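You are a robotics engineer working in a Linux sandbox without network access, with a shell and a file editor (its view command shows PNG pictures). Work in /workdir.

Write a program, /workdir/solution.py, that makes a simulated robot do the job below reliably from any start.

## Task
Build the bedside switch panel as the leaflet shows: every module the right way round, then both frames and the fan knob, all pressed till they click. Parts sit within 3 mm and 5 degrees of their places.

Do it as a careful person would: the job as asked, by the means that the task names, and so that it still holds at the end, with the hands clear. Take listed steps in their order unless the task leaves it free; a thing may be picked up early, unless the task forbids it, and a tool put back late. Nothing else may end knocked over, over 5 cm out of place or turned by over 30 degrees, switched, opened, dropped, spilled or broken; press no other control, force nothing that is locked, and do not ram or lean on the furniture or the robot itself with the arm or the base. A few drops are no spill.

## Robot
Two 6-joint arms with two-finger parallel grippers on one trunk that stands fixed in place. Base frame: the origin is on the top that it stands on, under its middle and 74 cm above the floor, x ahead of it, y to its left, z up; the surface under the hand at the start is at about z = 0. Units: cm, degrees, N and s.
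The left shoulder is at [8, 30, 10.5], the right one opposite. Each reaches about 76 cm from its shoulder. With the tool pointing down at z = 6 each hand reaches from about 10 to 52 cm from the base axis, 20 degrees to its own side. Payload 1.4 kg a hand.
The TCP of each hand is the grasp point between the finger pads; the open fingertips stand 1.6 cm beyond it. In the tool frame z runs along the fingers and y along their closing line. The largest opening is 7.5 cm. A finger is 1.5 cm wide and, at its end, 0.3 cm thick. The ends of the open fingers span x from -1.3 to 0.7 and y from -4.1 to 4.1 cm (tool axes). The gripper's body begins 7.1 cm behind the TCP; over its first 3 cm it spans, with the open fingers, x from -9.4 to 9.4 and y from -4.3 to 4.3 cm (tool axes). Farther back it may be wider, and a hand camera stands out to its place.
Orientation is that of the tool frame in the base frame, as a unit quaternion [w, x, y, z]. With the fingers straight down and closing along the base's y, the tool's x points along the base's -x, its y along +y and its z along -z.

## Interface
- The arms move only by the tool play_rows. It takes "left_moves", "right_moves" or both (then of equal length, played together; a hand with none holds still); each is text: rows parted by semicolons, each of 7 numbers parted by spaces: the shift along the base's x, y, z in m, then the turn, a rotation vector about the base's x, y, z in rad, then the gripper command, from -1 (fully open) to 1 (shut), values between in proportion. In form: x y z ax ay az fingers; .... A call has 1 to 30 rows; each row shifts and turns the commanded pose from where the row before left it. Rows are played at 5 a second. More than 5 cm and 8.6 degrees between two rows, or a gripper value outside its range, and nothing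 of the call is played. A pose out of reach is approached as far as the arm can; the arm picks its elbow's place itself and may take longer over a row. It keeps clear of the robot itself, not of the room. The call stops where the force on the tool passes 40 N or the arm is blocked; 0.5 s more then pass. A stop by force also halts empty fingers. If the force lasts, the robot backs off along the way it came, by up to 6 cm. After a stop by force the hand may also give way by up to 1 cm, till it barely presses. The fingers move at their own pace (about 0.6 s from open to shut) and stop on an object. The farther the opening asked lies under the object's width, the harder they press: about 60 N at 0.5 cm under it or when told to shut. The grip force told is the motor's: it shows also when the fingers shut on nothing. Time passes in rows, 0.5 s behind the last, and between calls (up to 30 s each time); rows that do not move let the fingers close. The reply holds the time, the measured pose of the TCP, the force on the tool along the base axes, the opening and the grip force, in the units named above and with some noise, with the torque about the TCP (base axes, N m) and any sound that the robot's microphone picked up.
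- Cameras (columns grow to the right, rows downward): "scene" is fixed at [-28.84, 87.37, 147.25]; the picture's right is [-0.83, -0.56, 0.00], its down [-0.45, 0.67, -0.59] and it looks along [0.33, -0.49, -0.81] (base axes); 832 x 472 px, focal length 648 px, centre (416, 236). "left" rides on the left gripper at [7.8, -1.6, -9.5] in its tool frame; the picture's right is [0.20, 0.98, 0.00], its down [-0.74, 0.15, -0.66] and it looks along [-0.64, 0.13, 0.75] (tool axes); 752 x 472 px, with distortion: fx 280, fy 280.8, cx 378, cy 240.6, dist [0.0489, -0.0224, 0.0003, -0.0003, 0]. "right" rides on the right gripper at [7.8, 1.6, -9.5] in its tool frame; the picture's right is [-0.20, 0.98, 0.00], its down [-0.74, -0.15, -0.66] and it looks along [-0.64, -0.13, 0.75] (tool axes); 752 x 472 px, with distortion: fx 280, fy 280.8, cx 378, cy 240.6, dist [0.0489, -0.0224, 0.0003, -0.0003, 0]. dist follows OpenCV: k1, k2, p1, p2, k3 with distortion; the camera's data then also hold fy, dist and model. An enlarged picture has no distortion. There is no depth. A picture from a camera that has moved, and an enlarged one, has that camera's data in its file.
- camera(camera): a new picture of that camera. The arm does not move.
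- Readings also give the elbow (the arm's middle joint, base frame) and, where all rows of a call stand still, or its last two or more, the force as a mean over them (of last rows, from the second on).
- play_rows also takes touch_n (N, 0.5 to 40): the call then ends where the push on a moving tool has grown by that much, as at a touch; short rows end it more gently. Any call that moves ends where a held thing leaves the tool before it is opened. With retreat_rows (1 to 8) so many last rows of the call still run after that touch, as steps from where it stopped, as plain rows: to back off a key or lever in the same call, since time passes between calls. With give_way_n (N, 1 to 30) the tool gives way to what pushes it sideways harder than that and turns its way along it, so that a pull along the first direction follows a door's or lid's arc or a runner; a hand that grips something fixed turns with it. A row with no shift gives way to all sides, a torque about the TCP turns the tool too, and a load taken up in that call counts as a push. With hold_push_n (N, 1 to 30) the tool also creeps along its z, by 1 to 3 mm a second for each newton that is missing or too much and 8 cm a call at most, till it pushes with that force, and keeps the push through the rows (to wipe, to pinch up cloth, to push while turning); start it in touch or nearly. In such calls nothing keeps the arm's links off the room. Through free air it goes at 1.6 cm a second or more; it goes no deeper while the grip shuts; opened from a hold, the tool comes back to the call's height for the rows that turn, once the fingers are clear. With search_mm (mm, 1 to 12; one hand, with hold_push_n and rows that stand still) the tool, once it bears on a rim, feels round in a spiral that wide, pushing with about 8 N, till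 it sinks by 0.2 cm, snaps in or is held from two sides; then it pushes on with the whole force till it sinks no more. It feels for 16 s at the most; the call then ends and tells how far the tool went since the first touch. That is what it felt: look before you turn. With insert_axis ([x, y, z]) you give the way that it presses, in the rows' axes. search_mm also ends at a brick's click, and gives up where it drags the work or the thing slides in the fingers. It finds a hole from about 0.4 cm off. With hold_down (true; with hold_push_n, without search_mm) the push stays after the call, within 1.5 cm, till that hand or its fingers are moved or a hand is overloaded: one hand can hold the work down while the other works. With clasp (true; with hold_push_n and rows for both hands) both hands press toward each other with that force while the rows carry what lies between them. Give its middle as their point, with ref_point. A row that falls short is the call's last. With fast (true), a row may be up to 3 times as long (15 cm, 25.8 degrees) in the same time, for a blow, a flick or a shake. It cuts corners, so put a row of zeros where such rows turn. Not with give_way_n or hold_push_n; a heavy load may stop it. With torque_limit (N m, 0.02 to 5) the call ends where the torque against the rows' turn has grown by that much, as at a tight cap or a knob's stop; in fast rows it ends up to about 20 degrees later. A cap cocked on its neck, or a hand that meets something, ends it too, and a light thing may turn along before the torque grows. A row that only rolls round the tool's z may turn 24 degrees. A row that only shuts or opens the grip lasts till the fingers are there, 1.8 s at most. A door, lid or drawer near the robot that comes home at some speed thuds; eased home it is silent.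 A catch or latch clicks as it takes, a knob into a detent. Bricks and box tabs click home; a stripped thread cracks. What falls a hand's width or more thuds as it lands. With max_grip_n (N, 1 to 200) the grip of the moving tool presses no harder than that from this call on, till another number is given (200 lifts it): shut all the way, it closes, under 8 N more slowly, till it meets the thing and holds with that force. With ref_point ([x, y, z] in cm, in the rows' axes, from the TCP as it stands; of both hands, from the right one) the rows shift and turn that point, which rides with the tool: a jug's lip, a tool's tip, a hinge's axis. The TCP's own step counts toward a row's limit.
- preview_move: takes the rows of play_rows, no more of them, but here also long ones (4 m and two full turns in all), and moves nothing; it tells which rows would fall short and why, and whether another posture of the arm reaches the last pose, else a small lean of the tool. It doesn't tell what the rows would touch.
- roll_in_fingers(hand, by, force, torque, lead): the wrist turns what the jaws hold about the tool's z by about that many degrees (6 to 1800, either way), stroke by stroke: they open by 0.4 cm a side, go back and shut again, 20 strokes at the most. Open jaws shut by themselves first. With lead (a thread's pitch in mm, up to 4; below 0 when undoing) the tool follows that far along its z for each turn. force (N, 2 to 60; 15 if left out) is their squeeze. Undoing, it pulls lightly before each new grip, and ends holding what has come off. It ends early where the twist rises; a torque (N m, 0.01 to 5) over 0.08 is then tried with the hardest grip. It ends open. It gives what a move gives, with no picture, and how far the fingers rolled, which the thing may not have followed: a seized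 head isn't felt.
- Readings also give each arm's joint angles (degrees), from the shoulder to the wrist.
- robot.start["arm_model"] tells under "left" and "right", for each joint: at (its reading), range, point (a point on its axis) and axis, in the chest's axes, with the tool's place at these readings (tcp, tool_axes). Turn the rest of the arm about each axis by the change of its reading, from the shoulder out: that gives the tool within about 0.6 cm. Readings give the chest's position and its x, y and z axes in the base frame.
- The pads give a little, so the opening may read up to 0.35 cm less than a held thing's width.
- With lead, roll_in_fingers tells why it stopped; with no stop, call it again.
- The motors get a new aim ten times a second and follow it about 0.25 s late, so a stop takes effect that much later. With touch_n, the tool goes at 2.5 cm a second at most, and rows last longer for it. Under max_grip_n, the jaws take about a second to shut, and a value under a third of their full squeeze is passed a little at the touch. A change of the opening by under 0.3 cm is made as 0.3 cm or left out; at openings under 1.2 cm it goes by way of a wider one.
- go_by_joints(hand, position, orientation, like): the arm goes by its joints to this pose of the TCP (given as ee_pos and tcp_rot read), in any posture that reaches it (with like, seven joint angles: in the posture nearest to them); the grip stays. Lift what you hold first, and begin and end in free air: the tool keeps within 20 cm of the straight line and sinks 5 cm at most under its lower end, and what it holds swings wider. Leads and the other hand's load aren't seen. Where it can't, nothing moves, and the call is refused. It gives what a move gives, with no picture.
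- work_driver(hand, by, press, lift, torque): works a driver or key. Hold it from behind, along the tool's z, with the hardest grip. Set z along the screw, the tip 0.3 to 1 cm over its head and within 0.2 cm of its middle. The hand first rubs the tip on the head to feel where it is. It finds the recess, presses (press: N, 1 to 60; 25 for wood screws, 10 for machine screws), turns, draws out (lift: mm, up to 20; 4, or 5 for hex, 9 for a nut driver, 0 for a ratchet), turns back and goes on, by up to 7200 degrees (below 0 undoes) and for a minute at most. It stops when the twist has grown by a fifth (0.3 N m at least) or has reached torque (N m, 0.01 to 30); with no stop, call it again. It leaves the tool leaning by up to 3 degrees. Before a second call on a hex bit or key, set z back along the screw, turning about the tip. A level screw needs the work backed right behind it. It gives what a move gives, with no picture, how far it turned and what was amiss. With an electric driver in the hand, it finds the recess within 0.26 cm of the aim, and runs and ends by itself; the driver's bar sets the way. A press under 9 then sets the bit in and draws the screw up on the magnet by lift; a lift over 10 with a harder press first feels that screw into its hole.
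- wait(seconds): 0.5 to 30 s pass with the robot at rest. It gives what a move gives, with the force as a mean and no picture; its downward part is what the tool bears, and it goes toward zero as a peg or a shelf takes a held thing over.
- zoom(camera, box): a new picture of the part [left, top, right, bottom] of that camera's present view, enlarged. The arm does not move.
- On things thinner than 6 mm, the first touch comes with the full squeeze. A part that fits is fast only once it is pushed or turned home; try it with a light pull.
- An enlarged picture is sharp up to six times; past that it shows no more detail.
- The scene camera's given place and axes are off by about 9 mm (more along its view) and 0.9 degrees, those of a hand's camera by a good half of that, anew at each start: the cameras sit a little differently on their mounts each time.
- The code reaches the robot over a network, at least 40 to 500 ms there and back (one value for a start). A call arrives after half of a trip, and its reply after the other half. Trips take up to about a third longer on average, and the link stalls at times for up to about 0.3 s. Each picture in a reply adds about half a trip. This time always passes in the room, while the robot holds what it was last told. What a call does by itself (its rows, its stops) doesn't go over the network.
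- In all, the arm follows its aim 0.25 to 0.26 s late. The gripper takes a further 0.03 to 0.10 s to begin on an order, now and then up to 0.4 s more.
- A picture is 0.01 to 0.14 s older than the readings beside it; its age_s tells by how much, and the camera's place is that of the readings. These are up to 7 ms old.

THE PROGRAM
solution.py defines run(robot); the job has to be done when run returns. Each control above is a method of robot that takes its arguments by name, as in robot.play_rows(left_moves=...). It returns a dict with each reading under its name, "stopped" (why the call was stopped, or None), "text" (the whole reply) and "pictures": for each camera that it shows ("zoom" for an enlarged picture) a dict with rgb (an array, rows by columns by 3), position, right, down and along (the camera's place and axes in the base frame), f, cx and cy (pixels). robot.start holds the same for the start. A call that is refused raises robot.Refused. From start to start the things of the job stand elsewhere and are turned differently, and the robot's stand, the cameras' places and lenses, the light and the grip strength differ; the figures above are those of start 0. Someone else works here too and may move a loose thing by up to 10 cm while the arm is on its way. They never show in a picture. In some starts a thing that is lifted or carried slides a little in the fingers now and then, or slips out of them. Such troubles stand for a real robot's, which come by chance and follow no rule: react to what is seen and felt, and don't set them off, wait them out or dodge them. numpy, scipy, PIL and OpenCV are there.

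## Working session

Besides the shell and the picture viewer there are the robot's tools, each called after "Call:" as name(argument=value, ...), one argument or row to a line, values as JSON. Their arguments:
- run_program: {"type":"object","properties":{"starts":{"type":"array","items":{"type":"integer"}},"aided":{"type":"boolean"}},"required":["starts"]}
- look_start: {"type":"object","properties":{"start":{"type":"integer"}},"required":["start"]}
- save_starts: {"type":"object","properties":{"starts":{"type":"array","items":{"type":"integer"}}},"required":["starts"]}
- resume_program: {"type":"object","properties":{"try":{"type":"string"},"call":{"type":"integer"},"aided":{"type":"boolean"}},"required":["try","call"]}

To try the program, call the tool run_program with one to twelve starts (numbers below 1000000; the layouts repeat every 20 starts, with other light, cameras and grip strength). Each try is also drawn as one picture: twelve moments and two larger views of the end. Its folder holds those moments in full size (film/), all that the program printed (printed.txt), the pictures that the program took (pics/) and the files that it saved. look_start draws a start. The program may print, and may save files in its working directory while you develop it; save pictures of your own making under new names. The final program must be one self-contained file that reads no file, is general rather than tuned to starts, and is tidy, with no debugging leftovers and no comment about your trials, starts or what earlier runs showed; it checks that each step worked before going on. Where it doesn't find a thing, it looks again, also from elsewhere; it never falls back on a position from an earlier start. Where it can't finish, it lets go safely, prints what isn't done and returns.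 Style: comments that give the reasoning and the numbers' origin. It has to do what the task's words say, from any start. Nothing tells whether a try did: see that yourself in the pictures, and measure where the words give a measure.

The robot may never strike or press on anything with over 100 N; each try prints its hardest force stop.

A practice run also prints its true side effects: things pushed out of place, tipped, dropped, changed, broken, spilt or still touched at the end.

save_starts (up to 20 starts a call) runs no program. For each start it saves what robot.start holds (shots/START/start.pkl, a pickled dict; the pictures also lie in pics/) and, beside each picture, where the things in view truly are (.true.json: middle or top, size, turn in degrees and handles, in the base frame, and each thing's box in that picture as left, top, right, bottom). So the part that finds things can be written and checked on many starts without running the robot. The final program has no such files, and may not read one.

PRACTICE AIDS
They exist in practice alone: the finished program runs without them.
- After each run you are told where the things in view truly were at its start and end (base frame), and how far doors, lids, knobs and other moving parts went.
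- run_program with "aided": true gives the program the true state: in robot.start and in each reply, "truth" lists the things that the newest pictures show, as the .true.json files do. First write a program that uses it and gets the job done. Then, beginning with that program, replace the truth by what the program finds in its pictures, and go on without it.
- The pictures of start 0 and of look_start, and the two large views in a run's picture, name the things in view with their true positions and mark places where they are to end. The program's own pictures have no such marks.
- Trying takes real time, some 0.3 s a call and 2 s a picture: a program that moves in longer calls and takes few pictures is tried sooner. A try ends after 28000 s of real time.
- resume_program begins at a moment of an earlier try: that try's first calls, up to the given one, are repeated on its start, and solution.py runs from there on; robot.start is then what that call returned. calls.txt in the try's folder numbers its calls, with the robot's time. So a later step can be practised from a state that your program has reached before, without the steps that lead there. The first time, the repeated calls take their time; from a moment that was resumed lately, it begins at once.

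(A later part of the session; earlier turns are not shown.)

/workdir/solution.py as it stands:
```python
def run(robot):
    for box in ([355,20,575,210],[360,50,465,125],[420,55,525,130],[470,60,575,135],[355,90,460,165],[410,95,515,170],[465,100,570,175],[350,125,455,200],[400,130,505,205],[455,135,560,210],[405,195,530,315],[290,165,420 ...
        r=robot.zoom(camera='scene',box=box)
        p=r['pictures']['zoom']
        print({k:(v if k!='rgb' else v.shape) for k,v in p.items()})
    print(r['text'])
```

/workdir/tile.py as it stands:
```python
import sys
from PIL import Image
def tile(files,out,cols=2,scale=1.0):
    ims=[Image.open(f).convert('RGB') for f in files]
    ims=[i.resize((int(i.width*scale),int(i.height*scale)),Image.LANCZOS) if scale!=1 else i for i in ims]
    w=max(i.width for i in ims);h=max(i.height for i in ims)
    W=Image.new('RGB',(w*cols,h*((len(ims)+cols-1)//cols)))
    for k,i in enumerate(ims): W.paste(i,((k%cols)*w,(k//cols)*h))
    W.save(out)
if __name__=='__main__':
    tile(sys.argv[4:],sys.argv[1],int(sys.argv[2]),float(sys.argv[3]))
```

View /workdir/tmp/a.png

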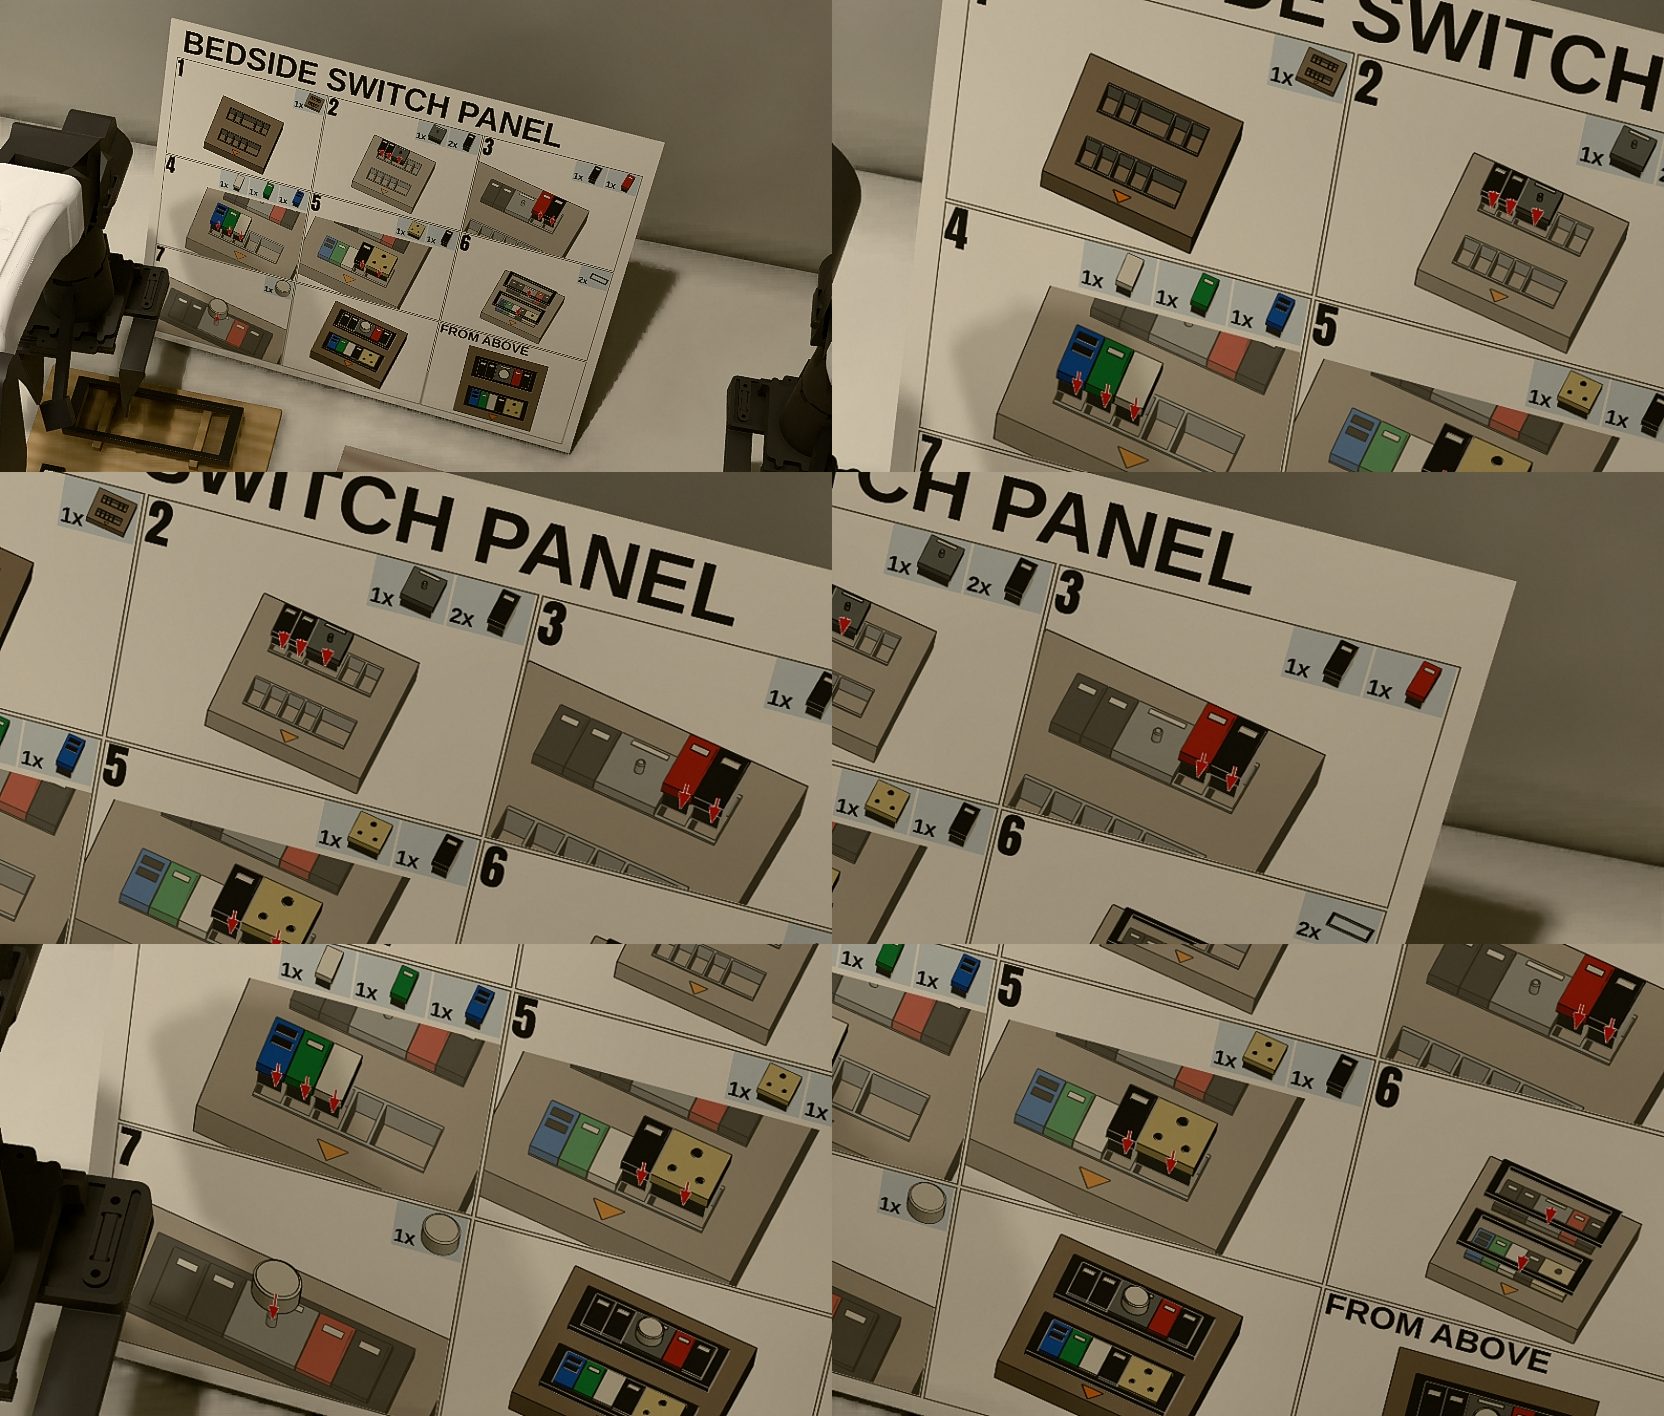

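View /workdir/tmp/b.png

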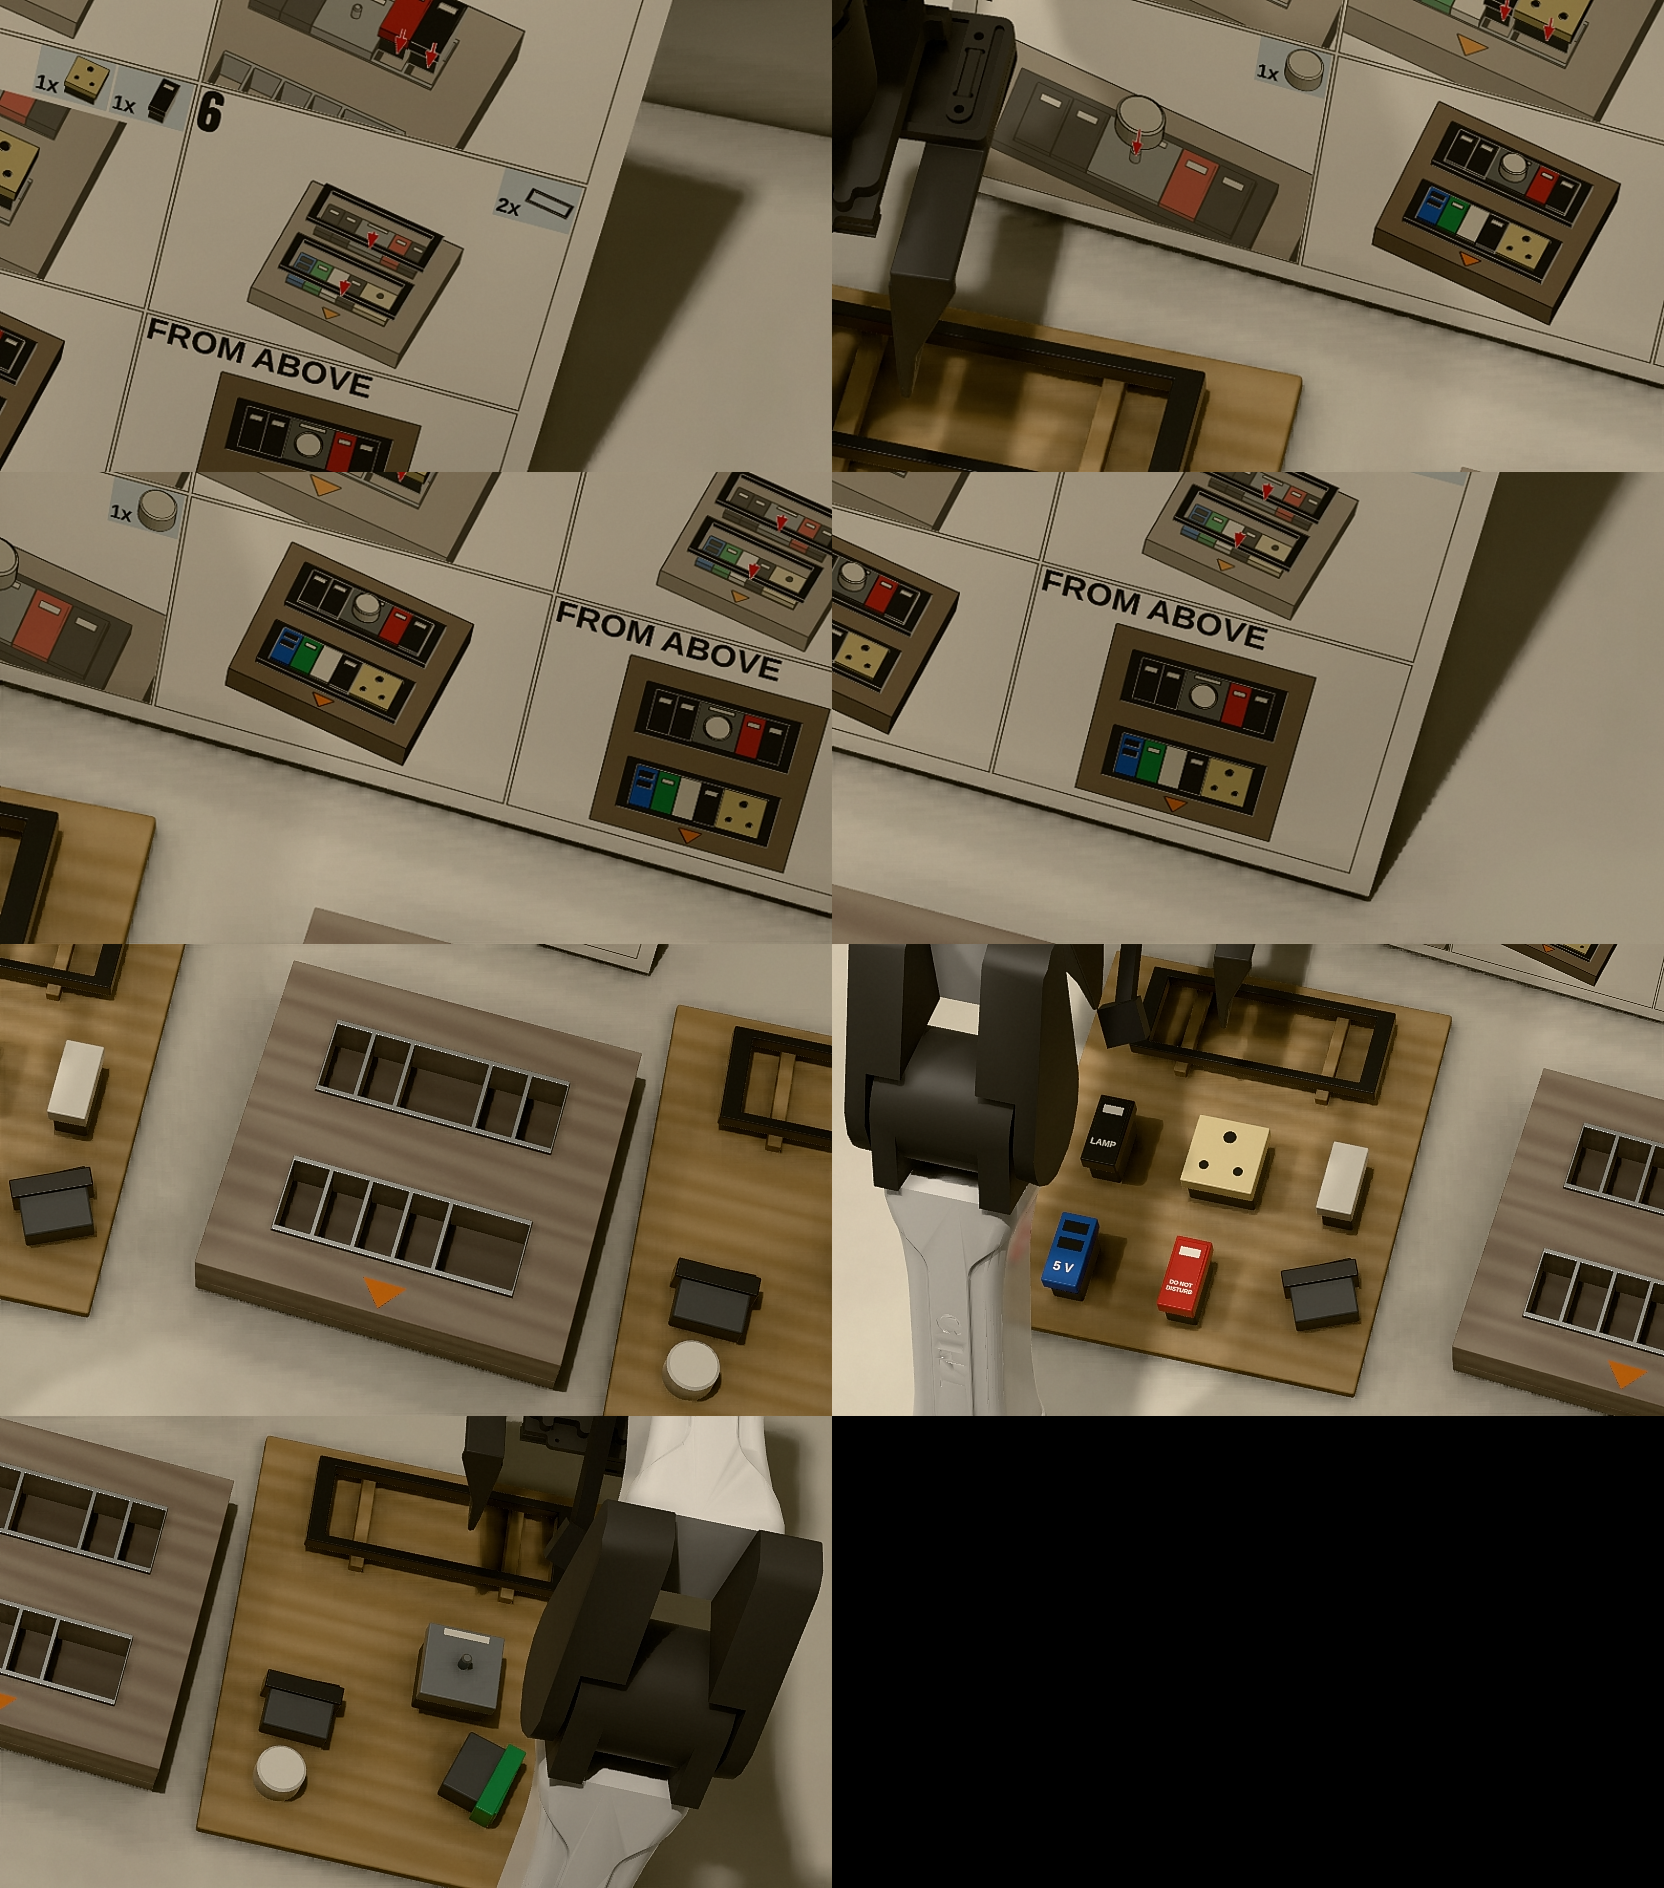

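```bash
cd /workdir
python3 - <<'E'
import pickle,numpy as np,cv2
from PIL import Image
tiles=[]
for s in range(20):
    d=pickle.load(open(f'shots/{s}/start.pkl','rb'))
    p=d['pictures']['scene']
    import json
    T={t['name']:t for t in json.load(open(f'shots/{s}/pics/000_scene.true.json'))['things']}
    c=np.array(T['switch panel']['centre'])
    lx=60 if s not in (13,) else 50
    # warp a slanted plane near the leaflet
    u=np.linspace(32,-32,480); v=np.linspace(1.1,-0.15,300)
    U,V=np.meshgrid(u,v)
    P=np.stack([lx-9.6+19.3*V*0.8,U+c[1],26.5*V],-1)-p['position']
    x=P@p['right']/(P@p['along'])*p['f']+p['cx']; y=P@p['down']/(P@p['along'])*p['f']+p['cy']
    im=cv2.remap(p['rgb'],x.astype('f4'),y.astype('f4'),cv2.INTER_CUBIC)
    cv2.putText(im,str(s),(5,25),0,0.9,(255,255,0),2)
    tiles.append(im)
W=np.vstack([np.hstack(tiles[i:i+4]) for i in range(0,20,4)])
Image.fromarray(W).save('tmp/a.png')
E
```

```text
(no output)
```

View /workdir/tmp/a.png

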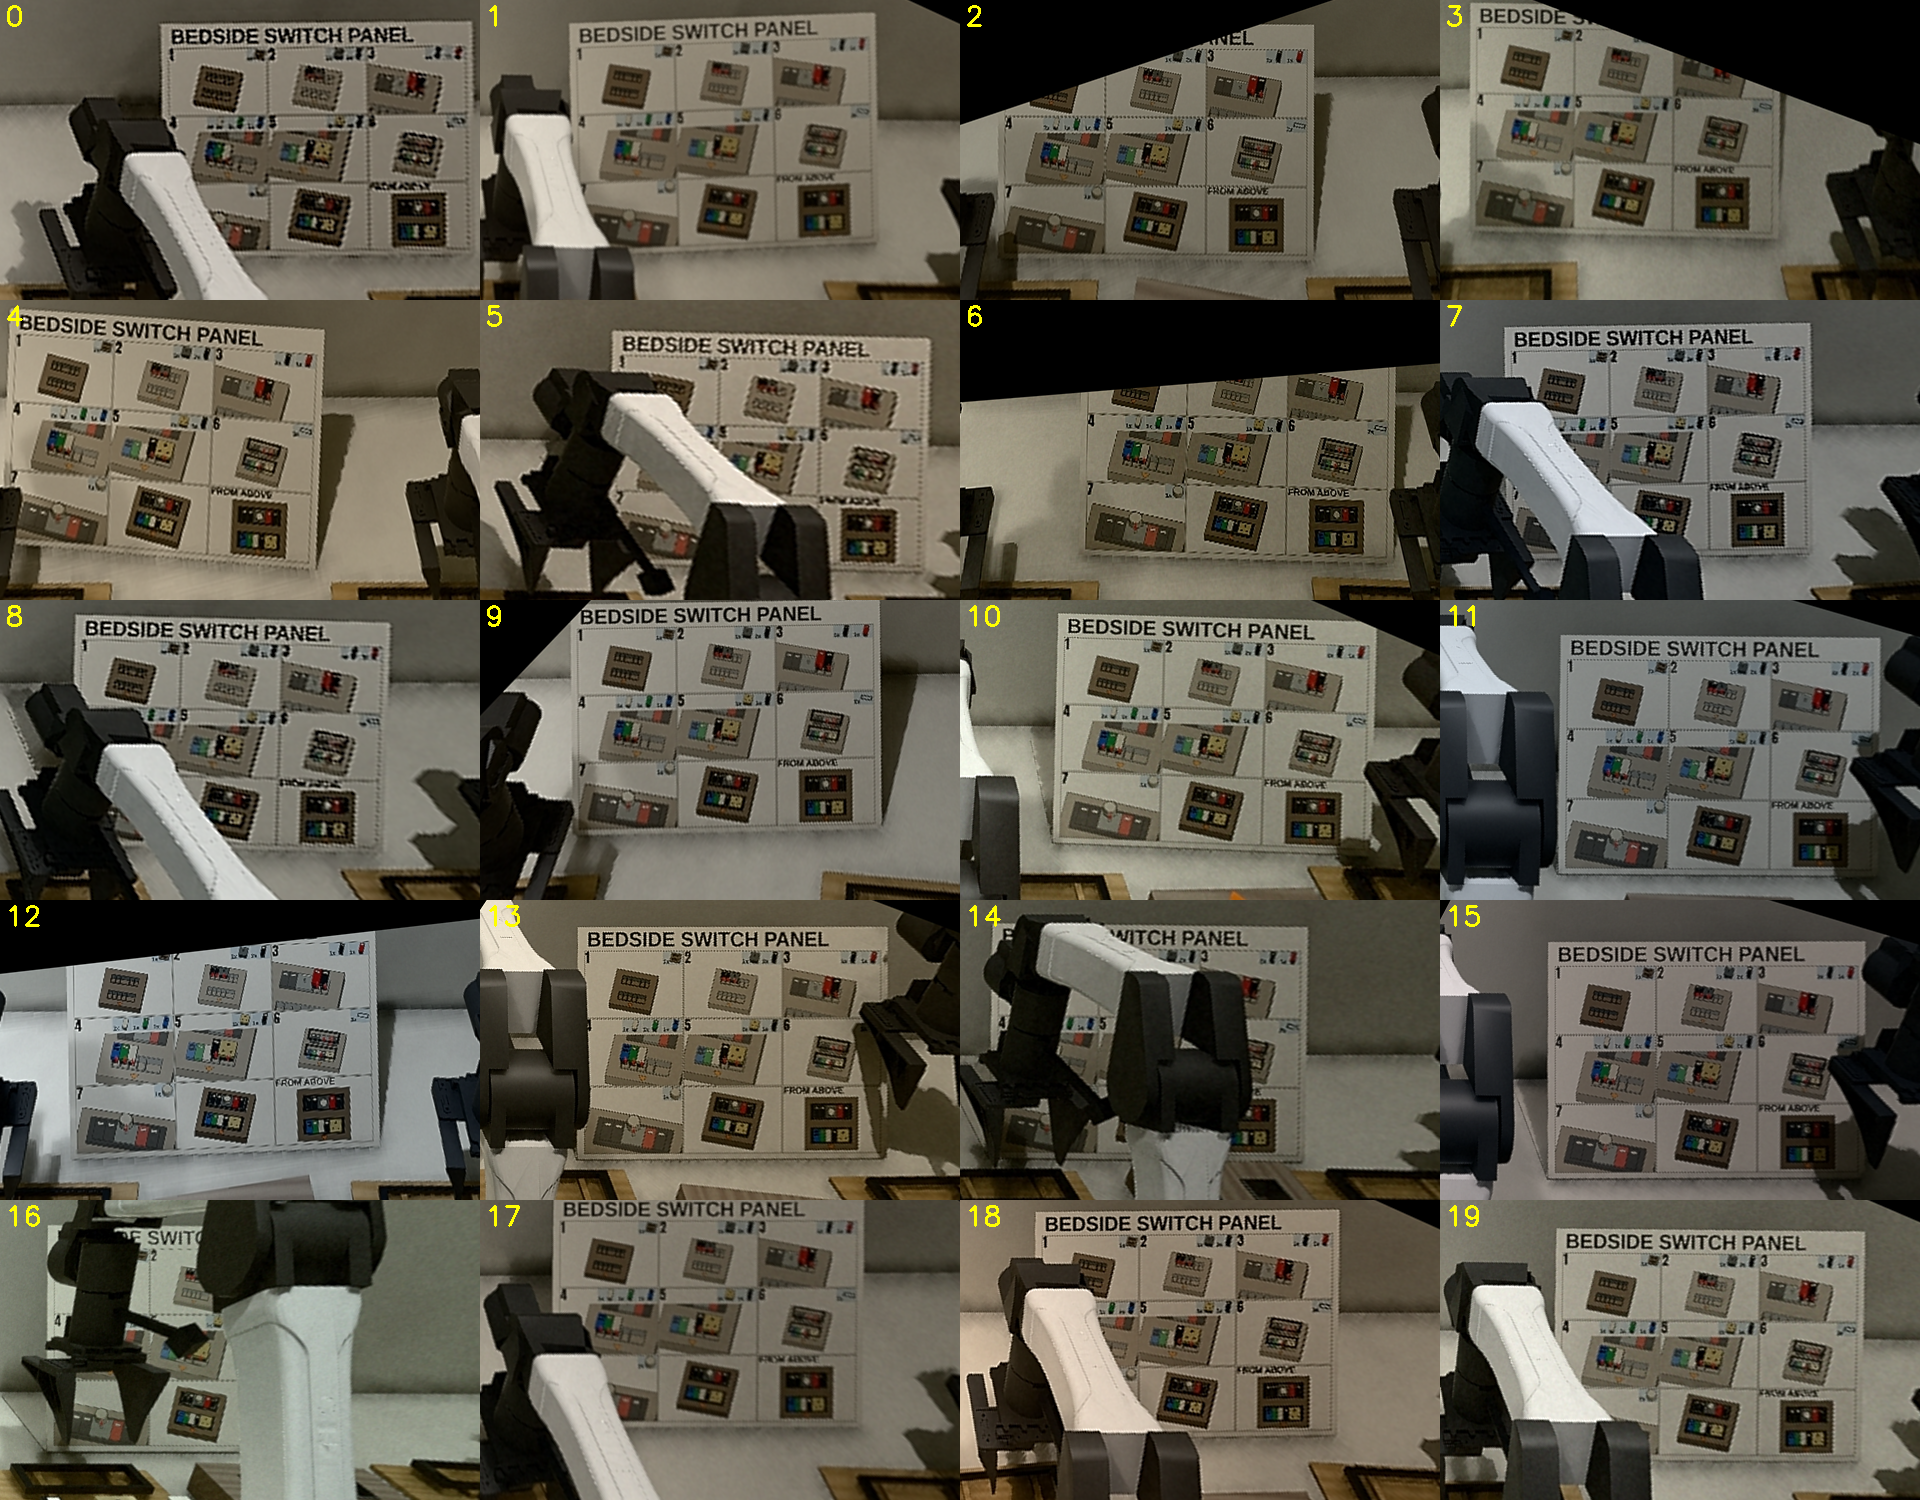

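```bash
cd /workdir; cat > tmp/k0.py <<'E'
import pickle,numpy as np
from scipy.spatial.transform import Rotation as Ro
np.set_printoptions(precision=3,suppress=True)
for s in (0,4,13):
  d=pickle.load(open(f'/workdir/shots/{s}/start.pkl','rb'))
  for h in ('left','right'):
    m=d['arm_model'][h]
    at=np.array(m['at']);P=np.array(m['point']);A=np.array(m['axis'])
    tcp=np.array(m['tcp']);R=np.array(m['tool_axes']).T
    q0=np.array([0,0,0,90,0,90,0])
    # move to q0
    P=P.copy();A=A.copy()
    for i in range(7):
        if i==2: continue
        r=Ro.from_rotvec(A[i]/np.linalg.norm(A[i])*np.radians(q0[i]-at[i])).as_matrix()
        for j in range(i+1,7):
            P[j]=r@(P[j]-P[i])+P[i];A[j]=r@A[j]
        tcp=r@(tcp-P[i])+P[i];R=r@R
    if s==0: print(h);print(np.c_[P,A]);print(R)
    print(s,h,tcp,P[3],P[4])
    p=d['pictures'][h]; q=d[h+'_tcp_rot'];Rt=Ro.from_quat([*q[1:],q[0]]).as_matrix()
    print(Rt.T@(p['position']-d[h+'_ee_pos']),Rt.T@p['right'],Rt.T@p['down'],Rt.T@p['along'])
E
python3 tmp/k0.py
```

```text
left
[[ 6.    30.    -4.09   0.     0.    -1.   ]
 [ 8.    29.995  0.    -0.     1.     0.   ]
 [ 8.    29.995  0.     0.     0.     0.   ]
 [ 8.003 29.998 26.403 -0.     1.    -0.   ]
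 [32.496 30.003 32.407 -0.     1.    -0.   ]
 [39.893 30.001 36.357 -0.    -0.     1.   ]
 [43.427 30.005 32.413 -1.    -0.    -0.   ]]
[[ 0. -0.  1.]
 [ 0.  1.  0.]
 [-1.  0.  0.]]
0 left [56.53  30.001 28.013] [ 8.003 29.998 26.403] [32.496 30.003 32.407]
[ 7.853 -1.546 -9.464] [ 0.203  0.979 -0.   ] [-0.738  0.152 -0.657] [-0.643  0.133  0.754]
right
[[  6.    -30.     -4.09    0.      0.      1.   ]
 [  8.    -30.002  -0.     -0.      1.      0.   ]
 [  8.    -30.002  -0.      0.      0.      0.   ]
 [  7.998 -30.     26.408  -0.      1.      0.   ]
 [ 32.497 -29.995  32.402  -0.      1.     -0.   ]
 [ 39.9   -29.996  36.35    0.     -0.     -1.   ]
 [ 43.422 -29.997  32.405   1.      0.      0.   ]]
[[ 0. -0.  1.]
 [-0.  1.  0.]
 [-1. -0.  0.]]
0 right [ 56.526 -30.002  28.007] [  7.998 -30.     26.408] [ 32.497 -29.995  32.402]
[ 7.733  1.628 -9.451] [-0.202  0.979  0.001] [-0.739 -0.152 -0.656] [-0.642 -0.134  0.755]
4 left [56.522 29.996 28.004] [ 7.998 29.995 26.399] [32.494 29.994 32.402]
[ 7.754 -1.706 -9.414] [0.2  0.98 0.  ] [-0.741  0.152 -0.655] [-0.642  0.131  0.756]
4 right [ 56.535 -30.001  28.004] [  8.    -29.999  26.406] [ 32.498 -29.996  32.406]
[ 7.808  1.612 -9.406] [-0.205  0.979  0.   ] [-0.739 -0.155 -0.655] [-0.641 -0.135  0.755]
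13 left [56.527 29.999 28.011] [ 7.996 29.997 26.402] [32.495 30.    32.404]
[ 7.756 -1.437 -9.448] [ 0.203  0.979 -0.   ] [-0.74   0.153 -0.654] [-0.641  0.133  0.756]
13 right [ 56.53  -30.     28.001] [  7.998 -30.     26.399] [ 32.498 -30.002  32.403]
[ 7.694  1.626 -9.391] [-0.204  0.979  0.001] [-0.739 -0.153 -0.656] [-0.642 -0.135  0.755]
```

```bash
cd /workdir; mkdir -p src; cat > src/kin.py <<'E'
import numpy as np
from scipy.spatial.transform import Rotation

SIDE = {"left": 1.0, "right": -1.0}
UP = np.array([0.0, 0.0, 1.0])

def rot(axis, degrees):
    axis = np.asarray(axis, float)
    return Rotation.from_rotvec(axis / np.linalg.norm(axis) * np.radians(degrees)).as_matrix()

def rot_x(d): return rot((1, 0, 0), d)
def rot_y(d): return rot((0, 1, 0), d)
def rot_z(d): return rot((0, 0, 1), d)

def pose(R=None, p=None):
    T = np.eye(4)
    if R is not None: T[:3, :3] = R
    if p is not None: T[:3, 3] = p
    return T

def inv(T):
    return pose(T[:3, :3].T, -T[:3, :3].T @ T[:3, 3])

def wrap(a): return (a + 180.0) % 360.0 - 180.0

TOOL0 = np.array([[0, 0, 1], [0, 1, 0], [-1, 0, 0.0]])
UPPER, FORE, WRIST = 26.4, np.array([24.5, 0, 6.0]), 7.4
HAND = np.array([4.4, 0, 16.63])
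LOW = np.array([-148, -88, -88, -88, -88, -118.0])
HIGH = np.array([148, 118, 85, 88, 88, 118.0])

def joints_of(hand, read):
    s = SIDE[hand]
    return np.array([-s * read[0], read[1], read[3] - 90, read[4], s * (read[5] - 90), -s * read[6]])

def read_of(hand, q):
    s = SIDE[hand]
    return [-s*q[0], q[1], 0.0, q[2]+90, q[3], s*q[4]+90, -s*q[5]]

def forward(hand, q):
    R = rot_z(q[0]); p = np.array([6, 30 * SIDE[hand], 10.5]) + R @ [2, 0, 0]
    R = R @ rot_y(q[1]); p = p + R @ [0, 0, UPPER]
    R = R @ rot_y(q[2]); p = p + R @ FORE
    R = R @ rot_y(q[3]); p = p + R @ [WRIST, 0, 0]
    R = R @ rot_z(q[4]) @ rot_x(q[5]) @ TOOL0
    return pose(R, p + R @ HAND)

def inverse(hand, T):
    R = T[:3, :3]
    w = T[:3, 3] - R @ HAND - [6, 30 * SIDE[hand], 10.5]
    q1 = np.degrees(np.arctan2(w[1], w[0]))
    M = rot_z(-q1) @ R @ TOOL0.T
    pitch = np.arctan2(-M[2, 0], M[0, 0])
    q5 = np.degrees(np.arcsin(np.clip(M[1, 0], -1, 1)))
    q6 = np.degrees(np.arctan2(-M[1, 2], M[1, 1]))
    r = np.hypot(w[0], w[1]) - 2 - WRIST * np.cos(pitch)
    z = w[2] + WRIST * np.sin(pitch)
    d, fore = np.hypot(r, z), np.linalg.norm(FORE)
    c = (UPPER**2 + fore**2 - d**2) / (2 * UPPER * fore)
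    if abs(c) >= 1: return None
    q2 = np.degrees(np.arctan2(r, z) - np.arccos(np.clip((UPPER**2 + d**2 - fore**2) / (2 * UPPER * d), -1, 1)))
    q3 = 180 - np.degrees(np.arccos(c)) - np.degrees(np.arctan2(FORE[0], FORE[2]))
    return np.array([q1, q2, q3, wrap(np.degrees(pitch) - q2 - q3), q5, q6])

def margin(hand, T):
    q = inverse(hand, T)
    if q is None: return -99.0
    return min((q - LOW).min(), (HIGH - q).min(), q[2] + 76.2 - 15)

DOWN = np.diag([-1.0, 1.0, -1.0])
def tool(p, yaw=0.0, tilt=0.0):
    """tilt>0: hand leans to the camera side (camera low)"""
    return pose(rot_z(yaw) @ DOWN @ rot_y(-tilt), p)
E
cat > tmp/k1.py <<'E'
import sys;sys.path.insert(0,'/workdir/src')
from kin import *
import pickle
np.set_printoptions(precision=2,suppress=True,linewidth=200)
d=pickle.load(open(f'/workdir/shots/4/start.pkl','rb'))
for h in SIDE:
    q=joints_of(h,d[h+'_joint angles']);T=forward(h,q);print(T[:3,3],d[h+'_ee_pos'],q,inverse(h,T))
T=tool([0,0,0],0,30);print(T[:3,:3]@[7.8,0,-9.5])
print('reach vs yaw rel. to radial, rows tilt; entries rmin-rmax at z=3.5')
for z in (3.0,6.5,12):
  print('z',z)
  for tilt in (-60,-45,-30,-15,0,15,30,45,60):
    row=[]
    for yaw in (0,30,60,90,105,120,150,180):
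        ok=[r for r in np.arange(8,75,1.) if margin('left',tool([6+r,30,z],yaw,tilt))>3]
        row.append('%2d-%2d'%(min(ok),max(ok)) if ok else '  -  ')
    print('%4d'%tilt,*row)
E
python3 tmp/k1.py
```

```text
[39.89 29.6  10.38] [39.89, 29.61, 10.36] [ -0.4  25.5 -11.8  77.   -0.5  -0.3] [ -0.4  25.5 -11.8  77.   -0.5  -0.3]
[ 40.   -29.64  12.03] [39.98, -29.65, 12.05] [  0.4  25.8 -16.   80.8   0.3   0.5] [  0.4  25.8 -16.   80.8   0.3   0.5]
[-11.5    0.     4.33]
reach vs yaw rel. to radial, rows tilt; entries rmin-rmax at z=3.5
z 3.0
 -60  8-11  8-12  8-18  8-40  8-53  8-55  8-17   -  
 -45  8-17  8-19  8-28  8-46  8-53  8-60  8-21   -  
 -30  8-26  8-28  8-36  8-48  8-53  8-57  8-18   -  
 -15  8-36  8-38  8-42  8-49  8-52  8-55  8-13   -  
   0  8-45  8-46  8-47  8-49  8-51  8-45   -     -  
  15  8-52  8-51  8-51  8-49  8-48   -     -     -  
  30  8-58  8-57  8-54 12-48 35-44   -     -     -  
  45 13-65  9-63 12-57 27-46   -     -     -     -  
  60 26-70 13-68 18-60   -     -     -     -     -  
z 6.5
 -60   -     -    8-11  8-35  8-53  8-55  8-22   -  
 -45  8-11  8-13  8-21  8-43  8-53  8-59  8-21   -  
 -30  8-21  8-23  8-32  8-46  8-52  8-56 11-18   -  
 -15  8-32  8-34  8-39  8-47  8-51  8-54 10-13   -  
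   0  8-43  8-43  8-45  8-47  8-48  8-45   -     -  
  15  8-50  8-50  8-49  8-47  8-45   -     -     -  
  30  8-57  8-56  8-52 12-46 35-40   -     -     -  
  45 11-64 10-62 12-56 27-43   -     -     -     -  
  60 18-70 13-67 18-59   -     -     -     -     -  
z 12
 -60   -     -     -     -   18-51 15-55 16-22   -  
 -45   -     -     -   20-34 15-50 14-57 15-21   -  
 -30   -     -     -   15-39 14-48 14-54 14-18   -  
 -15 15-18 13-22 12-31 12-41 13-46 13-50   -     -  
   0  8-37  8-38 10-39 12-41 13-42 14-44   -     -  
  15  8-47  8-47  9-45 13-41 16-37   -     -     -  
  30  8-54  9-53 12-50 18-38   -     -     -     -  
  45  9-62 12-59 15-53   -     -     -     -     -  
  60 15-68 15-65 19-57   -     -     -     -     -  
```

```bash
cd /workdir; cat > src/exp_base.py <<'E'
import pickle, time
np.set_printoptions(precision=2, suppress=True, linewidth=200)
def read_pose(r, hand):
    q = r[hand + "_tcp_rot"]
    return pose(Rotation.from_quat([*q[1:], q[0]]).as_matrix(), r[hand + "_ee_pos"])
def rotvec(R): return Rotation.from_matrix(R).as_rotvec()
def rows_between(A, B, grip, step=3.0, turn=6.0, hold=0):
    d = B[:3, 3] - A[:3, 3]; w = rotvec(B[:3, :3] @ A[:3, :3].T)
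    n = int(max(1, np.ceil(np.linalg.norm(d) / step), np.ceil(np.degrees(np.linalg.norm(w)) / turn)))
    return [[*(d / n / 100), *(w / n), grip]] * n + [[0] * 6 + [grip]] * hold
def text(rows): return "; ".join(" ".join("%.5f" % v for v in r) for r in rows)
def err(A, B): return np.r_[B[:3, 3] - A[:3, 3], np.degrees(rotvec(B[:3, :3] @ A[:3, :3].T))]
E
cat > src/e1.py <<'E'
def run(robot):
    r = robot.start
    h = 'left'
    cmd = read_pose(r, h)
    t0 = time.time()
    def go(T, **k):
        nonlocal cmd, r
        t=time.time()
        r = robot.play_rows(**{h + '_moves': text(rows_between(cmd, T, -1))}, **k)
        cmd = T
        print('t', r['time'], 'real %.1f' % (time.time()-t), list(r.get('pictures', {})), err(T, read_pose(r, h)), r[h + '_wrist_force'], r['stopped'])
    go(tool([30, 25, 16], 0, 0)); print(r['text']); print(r.keys())
    go(tool([32, 5, 14], -60, 15))
    go(tool([32, 5, 10], -90, 15))
    for k in range(3): go(cmd)
    for d in ([0.2,0,0],)*5+([-0.2,0,0],)*6+([0,0.2,0],)*4+([0,-0.2,0],)*6+([0,0,0.2],)*6+([0,0,-0.2],)*8:
        print(d, end=' '); go(pose(None, d) @ cmd)
    r = robot.wait(seconds=2); print(err(cmd, read_pose(r, h)))
E
cat src/kin.py src/exp_base.py src/e1.py > solution.py
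```

```text
(no output)
```

Call:
run_program(
  starts=[4],
)

```text
start 4: the program ran to its end; ended at 39 s after 42 calls; force stops 0; side effects: none; picture: runs/005_start4/film.png
truly, at the start (base frame, cm): switch panel middle [33.8, -2.2, 2.1], turned -94.0 degrees; lamp switch middle [33.7, 31.7, 2.5], turned -89.0 degrees; fan regulator middle [33.9, -27.5, 3.0], turned -90.0 degrees; privacy switch middle [25.8, 24.6, 2.5], turned -89.0 degrees; lamp switch middle [27.1, 16.7, 1.8], turned -156.0 degrees; charger module middle [25.7, 31.6, 2.5], turned -89.0 degrees; service switch middle [28.3, -29.7, 1.8], turned 71.0 degrees; blank module middle [33.9, 17.2, 2.5], turned -89.0 degrees; lamp switch middle [29.9, -18.9, 1.8], turned 178.0 degrees; socket module middle [33.8, 24.4, 2.5], turned -89.0 degrees; cover frame middle [43.3, 24.8, 2.1], turned -89.0 degrees; cover frame middle [43.4, -25.5, 2.1], turned -90.0 degrees; fan knob middle [25.9, -18.5, 1.7], turned -90.0 degrees; parts board middle [34.8, 24.7, 0.8], turned -89.0 degrees; parts board middle [34.9, -25.5, 0.8], turned -90.0 degrees; leaflet middle [60.9, 7.6, 13.3], turned -95.0 degrees
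truly, at the end (base frame, cm): switch panel middle [33.8, -2.2, 2.1], turned -94.0 degrees; lamp switch middle [33.7, 31.7, 2.5], turned -89.0 degrees; fan regulator middle [33.9, -27.5, 3.0], turned -90.0 degrees; privacy switch middle [25.8, 24.6, 2.5], turned -89.0 degrees; lamp switch middle [27.1, 16.7, 1.8], turned -156.0 degrees; service switch middle [28.3, -29.7, 1.8], turned 71.0 degrees; blank module middle [33.9, 17.2, 2.5], turned -89.0 degrees; lamp switch middle [29.9, -18.9, 1.8], turned 178.0 degrees; socket module middle [33.8, 24.4, 2.5], turned -89.0 degrees; cover frame middle [43.3, 24.8, 2.1], turned -89.0 degrees; cover frame middle [43.4, -25.5, 2.1], turned -90.0 degrees; fan knob middle [25.9, -18.5, 1.7], turned -90.0 degrees; parts board middle [34.9, -25.5, 0.8], turned -90.0 degrees; parts board middle [34.8, 24.7, 0.8], turned -89.0 degrees; leaflet middle [60.9, 7.6, 13.3], turned -95.0 degrees
l 1.2 [] [ 0.08  0.08 -0.05  0.29  0.24 -0.03] [2.0, -0.2, -0.3] None
[-0.2, 0, 0] t 16.6 real 1.1 [] [ 0.05  0.12 -0.1   0.38  0.31 -0.12] [-0.1, 0.6, -0.4] None
[-0.2, 0, 0] t 17.4 real 1.0 [] [ 0.1   0.16 -0.12  0.38  0.31 -0.12] [0.7, 0.0, 0.2] None
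[0, 0.2, 0] t 18.2 real 1.9 [] [-0.01  0.08 -0.16  0.38  0.33  0.04] [1.2, -1.2, -0.3] None
[0, 0.2, 0] t 19.0 real 1.2 [] [-0.08  0.13 -0.22  0.54  0.33  0.04] [1.2, -0.9, 0.3] None
[0, 0.2, 0] t 19.8 real 1.1 [] [-0.09  0.06 -0.18  0.54  0.49  0.02] [-0.9, 1.7, -0.8] None
[0, 0.2, 0] t 20.6 real 1.1 [] [-0.01  0.03 -0.23  0.46  0.27  0.21] [0.5, -1.8, 1.5] None
[0, -0.2, 0] t 21.4 real 1.2 [] [-0.02  0.2  -0.21  0.37  0.34  0.12] [1.6, -2.0, 0.6] None
[0, -0.2, 0] t 22.1 real 1.2 [] [-0.02  0.2  -0.07  0.14  0.09  0.07] [-0.3, 0.6, 0.9] None
[0, -0.2, 0] t 22.9 real 1.2 [] [-0.01  0.24 -0.09  0.21  0.16 -0.02] [-1.5, 0.7, -0.7] None
[0, -0.2, 0] t 23.7 real 1.8 [] [-0.09  0.26 -0.06  0.21  0.16 -0.02] [-1.6, -0.4, 0.2] None
[0, -0.2, 0] t 24.5 real 1.0 [] [ 0.04  0.07  0.1  -0.03 -0.1  -0.15] [-0.4, 0.9, -0.5] None
[0, -0.2, 0] t 25.3 real 1.0 [] [ 0.11  0.14  0.03 -0.03 -0.1  -0.15] [-1.5, 1.4, -0.3] None
[0, 0, 0.2] t 26.1 real 1.1 [] [ 0.12  0.01  0.06 -0.19 -0.08  0.01] [-0.1, 0.3, -0.2] None
[0, 0, 0.2] t 26.9 real 1.1 [] [ 0.1  -0.07  0.01 -0.21 -0.09 -0.07] [1.8, -0.6, 0.7] None
[0, 0, 0.2] t 27.7 real 1.0 [] [ 0.03  0.   -0.09 -0.03  0.08 -0.01] [-1.9, 1.5, -1.9] None
[0, 0, 0.2] t 28.4 real 1.0 [] [ 0.11  0.05 -0.02 -0.11 -0.   -0.  ] [-0.2, 0.8, -0.5] None
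[0, 0, 0.2] t 29.3 real 1.9 [] [ 0.01  0.   -0.14  0.13  0.08 -0.01] [-1.6, 1.9, -0.8] None
[0, 0, 0.2] t 30.1 real 1.2 [] [ 0.    0.08 -0.14  0.05  0.16 -0.02] [-0.7, 0.4, -0.1] None
[0, 0, -0.2] t 30.9 real 1.2 [] [-0.01  0.05  0.03  0.05  0.16 -0.02] [0.6, 1.0, -0.5] None
[0, 0, -0.2] t 31.7 real 1.0 [] [ 0.07  0.05  0.14 -0.02  0.09  0.07] [0.9, -1.4, 0.1] None
[0, 0, -0.2] t 32.5 real 1.1 [] [ 0.08  0.14  0.09 -0.03  0.1   0.15] [1.4, -0.7, 0.8] None
[0, 0, -0.2] t 33.3 real 1.2 [] [ 0.09  0.12  0.13 -0.02  0.09  0.07] [-0.7, 0.0, 1.4] None
[0, 0, -0.2] t 34.1 real 1.1 [] [ 0.09  0.02  0.25 -0.11  0.02  0.16] [0.7, 0.1, 0.7] None
[0, 0, -0.2] t 34.9 real 1.8 [] [-0.01  0.02  0.1  -0.03  0.08 -0.01] [-0.2, 0.7, 0.0] None
[0, 0, -0.2] t 35.6 real 1.1 [] [-0.02  0.    0.19  0.05  0.   -0.  ] [1.9, -1.9, 0.2] None
[0, 0, -0.2] t 36.4 real 1.1 [] [-0.07 -0.01  0.17 -0.03  0.08 -0.01] [0.2, 0.3, -0.1] None
[-0.07  0.    0.16 -0.03  0.08 -0.01]
```

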